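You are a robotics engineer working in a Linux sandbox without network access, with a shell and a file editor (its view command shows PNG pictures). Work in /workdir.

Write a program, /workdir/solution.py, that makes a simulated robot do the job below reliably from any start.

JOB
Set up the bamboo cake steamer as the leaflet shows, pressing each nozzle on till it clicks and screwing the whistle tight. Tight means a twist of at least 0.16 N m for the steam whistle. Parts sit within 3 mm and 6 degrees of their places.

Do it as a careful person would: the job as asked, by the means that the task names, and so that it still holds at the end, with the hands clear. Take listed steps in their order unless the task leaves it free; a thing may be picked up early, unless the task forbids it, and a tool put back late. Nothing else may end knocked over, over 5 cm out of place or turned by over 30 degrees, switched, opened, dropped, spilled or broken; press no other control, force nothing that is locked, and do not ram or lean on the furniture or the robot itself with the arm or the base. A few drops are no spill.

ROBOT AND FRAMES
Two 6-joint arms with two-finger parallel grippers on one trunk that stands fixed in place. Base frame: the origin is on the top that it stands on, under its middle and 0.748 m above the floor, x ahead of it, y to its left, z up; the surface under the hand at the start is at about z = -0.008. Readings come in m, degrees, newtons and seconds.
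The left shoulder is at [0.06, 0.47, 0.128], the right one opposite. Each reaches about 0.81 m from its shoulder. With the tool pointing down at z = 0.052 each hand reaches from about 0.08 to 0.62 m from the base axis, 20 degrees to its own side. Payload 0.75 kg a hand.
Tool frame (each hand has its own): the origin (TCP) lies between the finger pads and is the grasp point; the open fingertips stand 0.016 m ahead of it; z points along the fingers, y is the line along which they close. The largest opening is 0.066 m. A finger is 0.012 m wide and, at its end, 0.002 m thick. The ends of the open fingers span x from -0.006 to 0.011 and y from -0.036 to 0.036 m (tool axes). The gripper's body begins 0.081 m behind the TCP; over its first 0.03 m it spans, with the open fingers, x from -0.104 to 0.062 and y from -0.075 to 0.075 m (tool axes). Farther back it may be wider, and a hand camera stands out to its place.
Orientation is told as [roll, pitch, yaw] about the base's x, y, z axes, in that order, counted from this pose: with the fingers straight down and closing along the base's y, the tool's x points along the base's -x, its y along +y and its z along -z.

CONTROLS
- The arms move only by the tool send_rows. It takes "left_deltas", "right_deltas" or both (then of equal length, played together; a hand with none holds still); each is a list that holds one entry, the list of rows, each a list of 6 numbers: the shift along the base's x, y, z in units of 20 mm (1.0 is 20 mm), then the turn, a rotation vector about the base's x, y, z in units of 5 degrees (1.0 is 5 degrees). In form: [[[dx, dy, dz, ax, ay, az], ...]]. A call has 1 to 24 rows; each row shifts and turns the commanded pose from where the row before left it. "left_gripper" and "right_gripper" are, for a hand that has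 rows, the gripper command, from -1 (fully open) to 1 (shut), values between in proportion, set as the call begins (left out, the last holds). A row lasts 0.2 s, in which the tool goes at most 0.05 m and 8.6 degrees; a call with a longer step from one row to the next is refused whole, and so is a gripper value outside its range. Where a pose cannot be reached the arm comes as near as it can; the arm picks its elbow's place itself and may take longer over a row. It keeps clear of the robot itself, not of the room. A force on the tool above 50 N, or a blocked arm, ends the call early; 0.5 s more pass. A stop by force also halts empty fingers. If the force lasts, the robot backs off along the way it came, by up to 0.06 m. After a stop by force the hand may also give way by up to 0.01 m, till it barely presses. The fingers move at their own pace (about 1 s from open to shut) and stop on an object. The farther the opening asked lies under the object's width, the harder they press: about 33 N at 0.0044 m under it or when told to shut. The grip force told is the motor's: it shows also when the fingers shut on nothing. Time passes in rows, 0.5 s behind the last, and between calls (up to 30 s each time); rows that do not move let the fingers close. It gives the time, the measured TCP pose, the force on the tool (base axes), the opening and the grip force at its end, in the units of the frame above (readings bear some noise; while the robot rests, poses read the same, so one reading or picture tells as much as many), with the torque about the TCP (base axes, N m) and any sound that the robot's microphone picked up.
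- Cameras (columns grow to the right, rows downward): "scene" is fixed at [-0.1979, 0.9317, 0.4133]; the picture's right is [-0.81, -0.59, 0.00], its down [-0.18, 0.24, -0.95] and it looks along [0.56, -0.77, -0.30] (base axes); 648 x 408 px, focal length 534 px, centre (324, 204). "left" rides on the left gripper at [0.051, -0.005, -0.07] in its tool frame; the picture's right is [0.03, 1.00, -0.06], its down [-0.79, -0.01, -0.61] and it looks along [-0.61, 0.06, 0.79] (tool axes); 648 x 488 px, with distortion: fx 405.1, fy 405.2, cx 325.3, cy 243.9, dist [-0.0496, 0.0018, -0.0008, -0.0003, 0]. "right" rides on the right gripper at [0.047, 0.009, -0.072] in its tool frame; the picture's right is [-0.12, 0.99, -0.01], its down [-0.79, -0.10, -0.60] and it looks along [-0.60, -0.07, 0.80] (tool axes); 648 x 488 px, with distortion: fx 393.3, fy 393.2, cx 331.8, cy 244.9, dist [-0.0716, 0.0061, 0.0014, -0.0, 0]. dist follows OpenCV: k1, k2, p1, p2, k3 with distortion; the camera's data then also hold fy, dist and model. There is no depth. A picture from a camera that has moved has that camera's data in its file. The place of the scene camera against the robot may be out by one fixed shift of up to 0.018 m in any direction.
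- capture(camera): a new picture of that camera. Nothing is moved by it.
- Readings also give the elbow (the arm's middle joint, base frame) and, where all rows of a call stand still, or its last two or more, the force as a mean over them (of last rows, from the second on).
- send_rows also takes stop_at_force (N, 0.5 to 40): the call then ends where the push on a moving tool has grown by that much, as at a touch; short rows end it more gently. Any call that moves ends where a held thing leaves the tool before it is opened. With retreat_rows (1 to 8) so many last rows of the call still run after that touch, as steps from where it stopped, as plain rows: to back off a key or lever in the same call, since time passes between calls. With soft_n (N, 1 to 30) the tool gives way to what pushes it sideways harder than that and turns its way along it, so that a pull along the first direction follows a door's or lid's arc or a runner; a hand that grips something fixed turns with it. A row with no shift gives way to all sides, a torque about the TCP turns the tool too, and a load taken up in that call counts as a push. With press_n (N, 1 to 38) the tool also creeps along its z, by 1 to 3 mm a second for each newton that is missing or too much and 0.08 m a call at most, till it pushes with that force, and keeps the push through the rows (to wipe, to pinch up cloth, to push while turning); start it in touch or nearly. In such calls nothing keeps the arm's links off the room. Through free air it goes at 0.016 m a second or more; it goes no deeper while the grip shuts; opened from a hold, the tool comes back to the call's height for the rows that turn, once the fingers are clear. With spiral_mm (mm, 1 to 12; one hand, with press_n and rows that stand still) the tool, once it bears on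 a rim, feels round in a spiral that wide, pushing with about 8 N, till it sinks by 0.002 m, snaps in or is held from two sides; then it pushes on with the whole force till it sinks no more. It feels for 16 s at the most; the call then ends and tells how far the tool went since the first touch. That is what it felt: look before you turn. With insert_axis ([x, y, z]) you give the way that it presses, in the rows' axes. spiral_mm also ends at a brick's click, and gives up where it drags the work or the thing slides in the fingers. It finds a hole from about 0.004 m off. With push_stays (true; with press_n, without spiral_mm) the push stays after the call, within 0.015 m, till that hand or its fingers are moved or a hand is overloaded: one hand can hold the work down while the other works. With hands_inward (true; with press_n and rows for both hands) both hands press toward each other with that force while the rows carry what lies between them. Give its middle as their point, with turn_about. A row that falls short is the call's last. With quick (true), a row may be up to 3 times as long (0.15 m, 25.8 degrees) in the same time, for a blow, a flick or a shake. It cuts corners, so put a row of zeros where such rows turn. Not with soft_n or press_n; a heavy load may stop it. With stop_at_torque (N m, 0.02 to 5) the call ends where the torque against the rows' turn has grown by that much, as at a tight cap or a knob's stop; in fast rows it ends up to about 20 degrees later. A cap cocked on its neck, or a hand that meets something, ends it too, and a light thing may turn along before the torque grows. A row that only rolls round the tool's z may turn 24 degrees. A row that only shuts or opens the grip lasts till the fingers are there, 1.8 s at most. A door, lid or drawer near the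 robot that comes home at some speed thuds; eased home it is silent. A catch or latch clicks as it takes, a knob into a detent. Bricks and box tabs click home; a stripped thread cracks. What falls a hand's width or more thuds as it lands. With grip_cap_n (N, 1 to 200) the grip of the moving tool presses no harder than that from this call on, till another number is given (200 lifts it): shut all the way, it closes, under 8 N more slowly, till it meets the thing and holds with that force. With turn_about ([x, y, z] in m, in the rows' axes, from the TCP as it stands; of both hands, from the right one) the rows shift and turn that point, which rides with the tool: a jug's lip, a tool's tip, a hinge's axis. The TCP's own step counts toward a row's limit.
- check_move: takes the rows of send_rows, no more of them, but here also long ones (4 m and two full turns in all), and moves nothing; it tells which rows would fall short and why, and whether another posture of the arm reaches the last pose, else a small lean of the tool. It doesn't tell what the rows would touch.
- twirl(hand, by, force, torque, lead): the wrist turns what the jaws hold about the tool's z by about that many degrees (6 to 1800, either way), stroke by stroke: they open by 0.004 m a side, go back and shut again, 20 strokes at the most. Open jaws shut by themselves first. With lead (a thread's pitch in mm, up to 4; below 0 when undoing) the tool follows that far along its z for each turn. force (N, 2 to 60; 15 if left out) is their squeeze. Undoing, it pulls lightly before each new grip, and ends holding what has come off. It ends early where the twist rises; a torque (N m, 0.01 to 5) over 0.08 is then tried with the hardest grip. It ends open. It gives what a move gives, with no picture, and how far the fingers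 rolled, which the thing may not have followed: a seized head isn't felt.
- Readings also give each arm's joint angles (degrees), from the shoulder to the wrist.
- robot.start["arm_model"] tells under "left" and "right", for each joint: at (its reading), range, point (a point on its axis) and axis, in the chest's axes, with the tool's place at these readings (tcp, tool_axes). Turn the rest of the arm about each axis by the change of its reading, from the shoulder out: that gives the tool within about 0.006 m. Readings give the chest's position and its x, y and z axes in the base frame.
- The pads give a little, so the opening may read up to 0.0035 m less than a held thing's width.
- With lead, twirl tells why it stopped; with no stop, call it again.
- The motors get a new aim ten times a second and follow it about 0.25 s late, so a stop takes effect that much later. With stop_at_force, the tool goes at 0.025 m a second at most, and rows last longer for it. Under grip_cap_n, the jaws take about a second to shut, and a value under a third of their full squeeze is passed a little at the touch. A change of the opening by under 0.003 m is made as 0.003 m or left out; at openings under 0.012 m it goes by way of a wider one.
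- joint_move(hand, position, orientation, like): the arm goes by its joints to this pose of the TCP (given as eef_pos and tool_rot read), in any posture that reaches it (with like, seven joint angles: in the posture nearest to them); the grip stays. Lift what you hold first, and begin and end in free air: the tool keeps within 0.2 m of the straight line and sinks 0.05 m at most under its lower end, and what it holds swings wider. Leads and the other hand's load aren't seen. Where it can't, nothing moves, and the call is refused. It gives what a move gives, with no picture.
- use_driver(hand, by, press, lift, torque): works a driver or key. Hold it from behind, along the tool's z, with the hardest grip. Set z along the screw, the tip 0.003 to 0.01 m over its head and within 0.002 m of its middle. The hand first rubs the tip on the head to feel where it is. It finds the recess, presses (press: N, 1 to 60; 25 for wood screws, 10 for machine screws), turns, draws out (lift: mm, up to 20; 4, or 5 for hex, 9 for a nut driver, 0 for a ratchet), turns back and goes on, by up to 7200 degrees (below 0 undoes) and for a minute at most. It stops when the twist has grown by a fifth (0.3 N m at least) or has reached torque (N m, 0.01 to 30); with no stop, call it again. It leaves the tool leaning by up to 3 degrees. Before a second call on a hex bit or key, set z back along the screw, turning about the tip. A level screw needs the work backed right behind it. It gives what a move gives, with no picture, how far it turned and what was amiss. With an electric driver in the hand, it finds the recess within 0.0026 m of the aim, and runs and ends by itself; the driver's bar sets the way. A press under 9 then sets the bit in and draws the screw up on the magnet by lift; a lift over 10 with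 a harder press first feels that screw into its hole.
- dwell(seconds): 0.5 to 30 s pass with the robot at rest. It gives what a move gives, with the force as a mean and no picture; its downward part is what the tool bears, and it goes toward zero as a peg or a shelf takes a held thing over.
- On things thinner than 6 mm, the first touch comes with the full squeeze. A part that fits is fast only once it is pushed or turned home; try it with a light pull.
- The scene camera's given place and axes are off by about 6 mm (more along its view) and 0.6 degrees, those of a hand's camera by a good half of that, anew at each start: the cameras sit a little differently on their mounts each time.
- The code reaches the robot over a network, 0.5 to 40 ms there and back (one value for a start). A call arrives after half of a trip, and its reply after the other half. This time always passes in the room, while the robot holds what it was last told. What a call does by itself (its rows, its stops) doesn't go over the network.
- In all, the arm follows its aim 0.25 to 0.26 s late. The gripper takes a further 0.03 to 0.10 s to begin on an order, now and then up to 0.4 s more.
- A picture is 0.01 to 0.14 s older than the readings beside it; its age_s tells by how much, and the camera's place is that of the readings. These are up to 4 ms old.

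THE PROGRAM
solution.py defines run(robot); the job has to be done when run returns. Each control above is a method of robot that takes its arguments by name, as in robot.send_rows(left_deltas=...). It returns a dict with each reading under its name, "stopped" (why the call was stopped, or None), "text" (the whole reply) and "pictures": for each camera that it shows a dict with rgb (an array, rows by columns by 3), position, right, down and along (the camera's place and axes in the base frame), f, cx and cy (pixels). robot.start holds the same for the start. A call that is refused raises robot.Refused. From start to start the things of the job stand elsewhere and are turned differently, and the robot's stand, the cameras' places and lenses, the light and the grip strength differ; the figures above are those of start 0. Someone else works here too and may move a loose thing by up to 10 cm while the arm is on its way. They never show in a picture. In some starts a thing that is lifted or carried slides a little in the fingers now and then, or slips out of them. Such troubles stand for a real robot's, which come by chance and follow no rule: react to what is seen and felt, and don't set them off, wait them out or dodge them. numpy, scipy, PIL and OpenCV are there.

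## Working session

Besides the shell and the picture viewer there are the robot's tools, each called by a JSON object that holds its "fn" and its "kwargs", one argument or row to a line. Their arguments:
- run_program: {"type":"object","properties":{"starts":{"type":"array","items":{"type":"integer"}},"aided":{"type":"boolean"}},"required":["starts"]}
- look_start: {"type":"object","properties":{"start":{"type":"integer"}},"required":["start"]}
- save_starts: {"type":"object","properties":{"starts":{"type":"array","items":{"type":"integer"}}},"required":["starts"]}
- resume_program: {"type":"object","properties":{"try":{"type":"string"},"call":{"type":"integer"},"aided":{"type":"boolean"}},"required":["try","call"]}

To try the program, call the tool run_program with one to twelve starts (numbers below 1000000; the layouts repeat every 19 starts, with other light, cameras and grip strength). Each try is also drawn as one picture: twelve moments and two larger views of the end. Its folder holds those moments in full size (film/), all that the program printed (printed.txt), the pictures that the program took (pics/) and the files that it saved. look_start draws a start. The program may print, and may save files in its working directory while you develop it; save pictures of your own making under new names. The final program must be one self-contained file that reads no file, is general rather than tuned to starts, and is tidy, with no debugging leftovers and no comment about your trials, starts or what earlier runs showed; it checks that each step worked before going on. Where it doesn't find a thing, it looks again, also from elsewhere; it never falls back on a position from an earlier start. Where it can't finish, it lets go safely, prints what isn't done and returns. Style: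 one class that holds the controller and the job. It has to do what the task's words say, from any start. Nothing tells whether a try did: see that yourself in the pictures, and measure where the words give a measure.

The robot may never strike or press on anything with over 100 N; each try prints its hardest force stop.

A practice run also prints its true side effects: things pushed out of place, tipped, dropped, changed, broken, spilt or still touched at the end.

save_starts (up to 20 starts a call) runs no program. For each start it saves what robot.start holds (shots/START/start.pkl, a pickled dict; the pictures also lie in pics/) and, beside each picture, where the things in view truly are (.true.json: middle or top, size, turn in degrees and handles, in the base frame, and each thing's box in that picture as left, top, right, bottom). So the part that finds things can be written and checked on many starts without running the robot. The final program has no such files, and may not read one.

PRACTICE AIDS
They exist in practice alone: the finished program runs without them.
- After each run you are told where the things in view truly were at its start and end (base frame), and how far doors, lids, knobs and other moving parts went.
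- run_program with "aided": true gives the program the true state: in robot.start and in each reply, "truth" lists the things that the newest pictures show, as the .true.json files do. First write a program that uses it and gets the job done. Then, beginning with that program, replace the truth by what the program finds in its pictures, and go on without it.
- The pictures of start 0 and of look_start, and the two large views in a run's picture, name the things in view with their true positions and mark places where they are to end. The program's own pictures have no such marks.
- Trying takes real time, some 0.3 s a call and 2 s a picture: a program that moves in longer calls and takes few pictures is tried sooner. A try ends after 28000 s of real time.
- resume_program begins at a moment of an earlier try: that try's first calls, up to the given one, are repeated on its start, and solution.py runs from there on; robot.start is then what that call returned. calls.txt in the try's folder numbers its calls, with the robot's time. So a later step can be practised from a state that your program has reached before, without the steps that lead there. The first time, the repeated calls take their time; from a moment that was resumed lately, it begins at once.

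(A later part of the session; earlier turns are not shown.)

{"fn": "run_program", "kwargs": {
  "starts": [101,102,103,104],
  "aided": true
}}

```text
start 101: the program ran to its end; ended at 3080 s after 1037 calls; force stops 0; side effects: none; picture: runs/025_start101/film.png
truly, at the start (base frame, m): cake boiler middle [0.361, 0.022, 0.036], turned -104.0 degrees; bamboo tube middle [0.485, 0.395, 0.025], turned -147.0 degrees; tube strainer middle [0.209, 0.243, 0.013], turned 141.0 degrees; bamboo tube middle [0.395, 0.297, 0.025], turned 12.0 degrees; tube strainer middle [0.604, 0.258, 0.013], turned -104.0 degrees; tube lid middle [0.457, -0.15, 0.005], turned 16.0 degrees; bamboo tube middle [0.64, 0.329, 0.025], turned 74.0 degrees; tube strainer middle [0.267, 0.119, 0.013], turned -39.0 degrees; tube lid middle [0.17, -0.348, 0.005], turned 171.0 degrees; bamboo tube middle [0.4, -0.383, 0.025], turned 9.0 degrees; tube strainer middle [0.152, -0.09, 0.013], turned 79.0 degrees; tube lid middle [0.179, -0.249, 0.005], turned 35.0 degrees; steam nozzle middle [0.165, 0.086, 0.002], turned -129.0 degrees; steam nozzle middle [0.503, 0.285, 0.002], turned -143.0 degrees; steam nozzle middle [0.243, -0.033, 0.002], turned -90.0 degrees; steam nozzle middle [0.136, -0.157, 0.002], turned -168.0 degrees
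truly, at the end (base frame, m): cake boiler middle [0.36, 0.02, 0.036], turned -105.0 degrees; bamboo tube middle [0.391, 0.14, 0.112], turned 177.0 degrees; bamboo tube middle [0.357, 0.011, 0.112], turned -17.0 degrees; tube lid middle [0.457, -0.15, 0.005], turned 16.0 degrees; bamboo tube middle [0.374, 0.076, 0.112], turned 34.0 degrees; tube lid middle [0.17, -0.348, 0.005], turned 171.0 degrees; bamboo tube middle [0.341, -0.054, 0.112], turned -53.0 degrees; tube strainer middle [0.163, -0.014, 0.001], turned -61.0 degrees; tube lid middle [0.179, -0.249, 0.005], turned 35.0 degrees; steam nozzle middle [0.375, 0.076, 0.077], turned -109.0 degrees; steam nozzle middle [0.391, 0.14, 0.077], turned -164.0 degrees; steam nozzle middle [0.358, 0.011, 0.077], turned -139.0 degrees; steam nozzle middle [0.341, -0.053, 0.077], turned -177.0 degrees; steam whistle middle [0.326, -0.113, 0.101], turned 70.0 degrees
the whistle is tightened to 0.61 N m
trying again: the nozzle slipped out of the fingers
trying again: the tube slipped out of the fingers
trying again: the tube isn't where it was
trying again: the tube isn't where it was
trying again: the tube isn't where it was
trying again: the tube isn't where it was
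trying again: the tube isn't where it was
trying again: the tube isn't where it was
trying again: the tube isn't where it was
trying again: the strainer slipped out of the fingers
trying again: no strainer is to be seen
trying again: the strainer isn't where it was
trying again: no strainer is to be seen
trying again: the strainer isn't where it was
trying again: the strainer isn't where it was
trying again: the strainer isn't where it was
trying again: no strainer is to be seen
trying again: no strainer is to be seen
trying again: no strainer is to be seen
trying again: the strainer isn't where it was
trying again: no strainer is to be seen
giving up, as no strainer is to be seen. Not done: fitting 1 x strainer, fitting 4 x lid
calls 1037 cpu 1294

start 102: the program ran to its end; ended at 692 s after 374 calls; force stops 0; side effects: none; picture: runs/025_start102/film.png
truly, at the start (base frame, m): cake boiler middle [0.316, 0.076, 0.035], turned -90.0 degrees; bamboo tube middle [0.295, -0.448, 0.024], turned 22.0 degrees; tube strainer middle [0.323, 0.377, 0.012], turned 176.0 degrees; tube lid middle [0.155, -0.022, 0.005], turned 5.0 degrees; bamboo tube middle [0.443, 0.489, 0.024], turned 88.0 degrees; tube strainer middle [0.442, 0.296, 0.012], turned -10.0 degrees; tube lid middle [0.232, 0.348, 0.005], turned 100.0 degrees; bamboo tube middle [0.339, -0.182, 0.024], turned -18.0 degrees; tube strainer middle [0.487, 0.358, 0.012], turned 66.0 degrees; tube lid middle [0.391, -0.373, 0.005], turned 123.0 degrees; bamboo tube middle [0.606, 0.343, 0.024], turned -20.0 degrees; tube strainer middle [0.188, 0.276, 0.012], turned 4.0 degrees; tube lid middle [0.418, 0.041, 0.005], turned -106.0 degrees; steam nozzle middle [0.233, -0.263,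 0.003], turned 70.0 degrees; steam nozzle middle [0.21, -0.208, 0.003], turned -130.0 degrees; steam nozzle middle [0.097, -0.089, 0.003], turned 140.0 degrees
truly, at the end (base frame, m): cake boiler middle [0.316, 0.075, 0.035], turned -90.0 degrees; bamboo tube middle [0.204, -0.229, 0.01], turned 46.0 degrees; tube strainer middle [0.323, 0.377, 0.012], turned 176.0 degrees; tube lid middle [0.155, -0.022, 0.005], turned 5.0 degrees; bamboo tube middle [0.443, 0.489, 0.024], turned 88.0 degrees; tube strainer middle [0.442, 0.296, 0.012], turned -10.0 degrees; tube lid middle [0.232, 0.348, 0.005], turned 100.0 degrees; bamboo tube middle [0.339, -0.182, 0.024], turned -18.0 degrees; tube strainer middle [0.487, 0.358, 0.012], turned 66.0 degrees; tube lid middle [0.391, -0.373, 0.005], turned 123.0 degrees; bamboo tube middle [0.606, 0.343, 0.024], turned -20.0 degrees; tube strainer middle [0.188, 0.276, 0.012], turned 4.0 degrees; tube lid middle [0.418, 0.041, 0.005], turned -106.0 degrees; steam nozzle middle [0.316, 0.066, 0.073], turned 59.0 degrees; steam nozzle middle [0.316, 0.129, 0.073], turned -113.0 degrees; steam nozzle middle [0.317, 0.192, 0.073], turned 174.0 degrees
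the whistle is tightened to 0.54 N m
trying again: the nozzle slipped out of the fingers
trying again: the nozzle isn't where it was
trying again: the tube slipped out of the fingers
trying again: the tube isn't where it was
trying again: the tube isn't where it was
trying again: the tube isn't where it was
trying again: the tube isn't where it was
trying again: the tube isn't where it was
trying again: the tube isn't where it was
trying again: the tube isn't where it was
trying again: the tube isn't where it was
trying again: the tube isn't where it was
trying again: the tube isn't where it was
giving up, as the tube isn't where it was. Not done: fitting 4 x tube, fitting 4 x strainer, fitting 4 x lid
calls 374 cpu 137

start 103: the program ran to its end; ended at 1009 s after 646 calls; force stops 0; side effects: none; picture: runs/025_start103/film.png
truly, at the start (base frame, m): cake boiler middle [0.394, 0.003, 0.039], turned -89.0 degrees; bamboo tube middle [0.36, 0.238, 0.027], turned 29.0 degrees; tube strainer middle [0.155, 0.104, 0.014], turned -103.0 degrees; tube lid middle [0.179, -0.082, 0.006], turned -149.0 degrees; bamboo tube middle [0.566, 0.527, 0.027], turned 40.0 degrees; tube strainer middle [0.056, -0.09, 0.014], turned 112.0 degrees; tube lid middle [0.543, -0.337, 0.006], turned 25.0 degrees; bamboo tube middle [0.462, 0.394, 0.027], turned 115.0 degrees; tube strainer middle [0.199, 0.322, 0.014], turned 155.0 degrees; tube lid middle [0.22, 0.035, 0.006], turned 116.0 degrees; bamboo tube middle [0.429, 0.283, 0.027], turned -83.0 degrees; tube strainer middle [0.198, -0.332, 0.014], turned 179.0 degrees; tube lid middle [0.285, -0.313, 0.006], turned -31.0 degrees; steam nozzle middle [0.372, 0.385, 0.004], turned -108.0 degrees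; steam nozzle middle [0.658, 0.374, 0.004], turned -113.0 degrees; steam nozzle middle [0.593, 0.38, 0.004], turned 3.0 degrees
truly, at the end (base frame, m): cake boiler middle [0.395, 0.003, 0.039], turned -89.0 degrees; bamboo tube middle [0.396, -0.075, 0.117], turned -15.0 degrees; tube lid middle [0.395, 0.063, 0.16], turned -123.0 degrees; bamboo tube middle [0.395, 0.063, 0.117], turned 76.0 degrees; tube lid middle [0.396, -0.075, 0.16], turned 50.0 degrees; bamboo tube middle [0.393, 0.132, 0.117], turned 35.0 degrees; tube lid middle [0.393, 0.133, 0.16], turned 142.0 degrees; bamboo tube middle [0.395, -0.006, 0.117], turned -107.0 degrees; tube lid middle [0.396, -0.007, 0.16], turned -80.0 degrees; steam nozzle middle [0.393, 0.132, 0.081], turned -137.0 degrees; steam nozzle middle [0.395, -0.006, 0.081], turned -159.0 degrees; steam nozzle middle [0.394, 0.063, 0.081], turned -35.0 degrees; steam nozzle middle [0.396, -0.075, 0.081], turned -153.0 degrees; steam whistle middle [0.396, -0.139, 0.106], turned 105.0 degrees
trying again: the whistle slipped out of the fingers
the whistle is tightened to 0.60 N m
trying again: the nozzle slipped out of the fingers
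trying again: the tube slipped out of the fingers
trying again: the tube isn't where it was
trying again: the tube isn't where it was
trying again: the tube isn't where it was
trying again: the strainer slipped out of the fingers
trying again: the lid slipped out of the fingers
the steamer is set up
calls 646 cpu 131

start 104: the program ran to its end; ended at 3440 s after 1131 calls; force stops 1, the hardest at 52 N; side effects: none; picture: runs/025_start104/film.png
truly, at the start (base frame, m): cake boiler middle [0.315, 0.056, 0.036], turned -76.0 degrees; bamboo tube middle [0.354, 0.35, 0.025], turned 82.0 degrees; tube strainer middle [0.13, 0.144, 0.012], turned 31.0 degrees; tube lid middle [0.214, 0.435, 0.004], turned -137.0 degrees; bamboo tube middle [0.424, -0.22, 0.025], turned -116.0 degrees; tube strainer middle [0.095, 0.18, 0.012], turned -139.0 degrees; tube lid middle [0.333, -0.3, 0.004], turned -171.0 degrees; bamboo tube middle [0.489, 0.349, 0.025], turned 45.0 degrees; tube strainer middle [0.262, -0.146, 0.012], turned 91.0 degrees; tube lid middle [0.173, 0.585, 0.004], turned -26.0 degrees; bamboo tube middle [0.226, -0.336, 0.025], turned 74.0 degrees; tube strainer middle [0.42, 0.045, 0.012], turned 128.0 degrees; tube lid middle [0.431, -0.147, 0.004], turned -104.0 degrees; steam nozzle middle [0.344, -0.408, 0.002], turned 56.0 degrees; steam nozzle middle [0.424, 0.469, 0.002], turned -61.0 degrees; steam nozzle middle [0.177, -0.242, 0.002], turned 0.0 degrees
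truly, at the end (base frame, m): cake boiler middle [0.315, 0.056, 0.036], turned -76.0 degrees; bamboo tube middle [0.286, 0.176, 0.111], turned 50.0 degrees; tube lid middle [0.214, 0.435, 0.004], turned -137.0 degrees; bamboo tube middle [0.317, 0.047, 0.111], turned -85.0 degrees; tube lid middle [0.346, -0.327, 0.004], turned 122.0 degrees; bamboo tube middle [0.302, 0.112, 0.111], turned 84.0 degrees; tube strainer middle [0.075, -0.143, 0.001], turned -29.0 degrees; tube lid middle [0.173, 0.585, 0.004], turned -26.0 degrees; bamboo tube middle [0.333, -0.018, 0.111], turned -40.0 degrees; steam nozzle middle [0.333, -0.018, 0.077], turned 109.0 degrees; steam nozzle middle [0.286, 0.176, 0.077], turned -124.0 degrees; steam nozzle middle [0.317, 0.047, 0.077], turned -65.0 degrees; steam nozzle middle [0.301, 0.112, 0.077], turned -43.0 degrees; steam whistle middle [0.347, -0.078, 0.101], turned -74.0 degrees
the whistle is tightened to 0.42 N m
trying again: the nozzle slipped out of the fingers
trying again: the right arm was stopped: stopped in row 4 (right hand): the force on the tool passed its limit at 52 N (the readings are from after the stop); the commanded pose is now the measured one
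trying again: the tube slipped out of the fingers
trying again: the tube isn't where it was
trying again: the tube isn't where it was
trying again: the strainer slipped out of the fingers
trying again: no strainer is to be seen
trying again: the strainer isn't where it was
trying again: no strainer is to be seen
trying again: no strainer is to be seen
trying again: the strainer isn't where it was
trying again: the strainer isn't where it was
trying again: no strainer is to be seen
trying again: no strainer is to be seen
trying again: the strainer isn't where it was
trying again: the strainer isn't where it was
trying again: no strainer is to be seen
giving up, as the strainer isn't where it was. Not done: fitting 1 x strainer, fitting 4 x lid
calls 1131 cpu 1424
```

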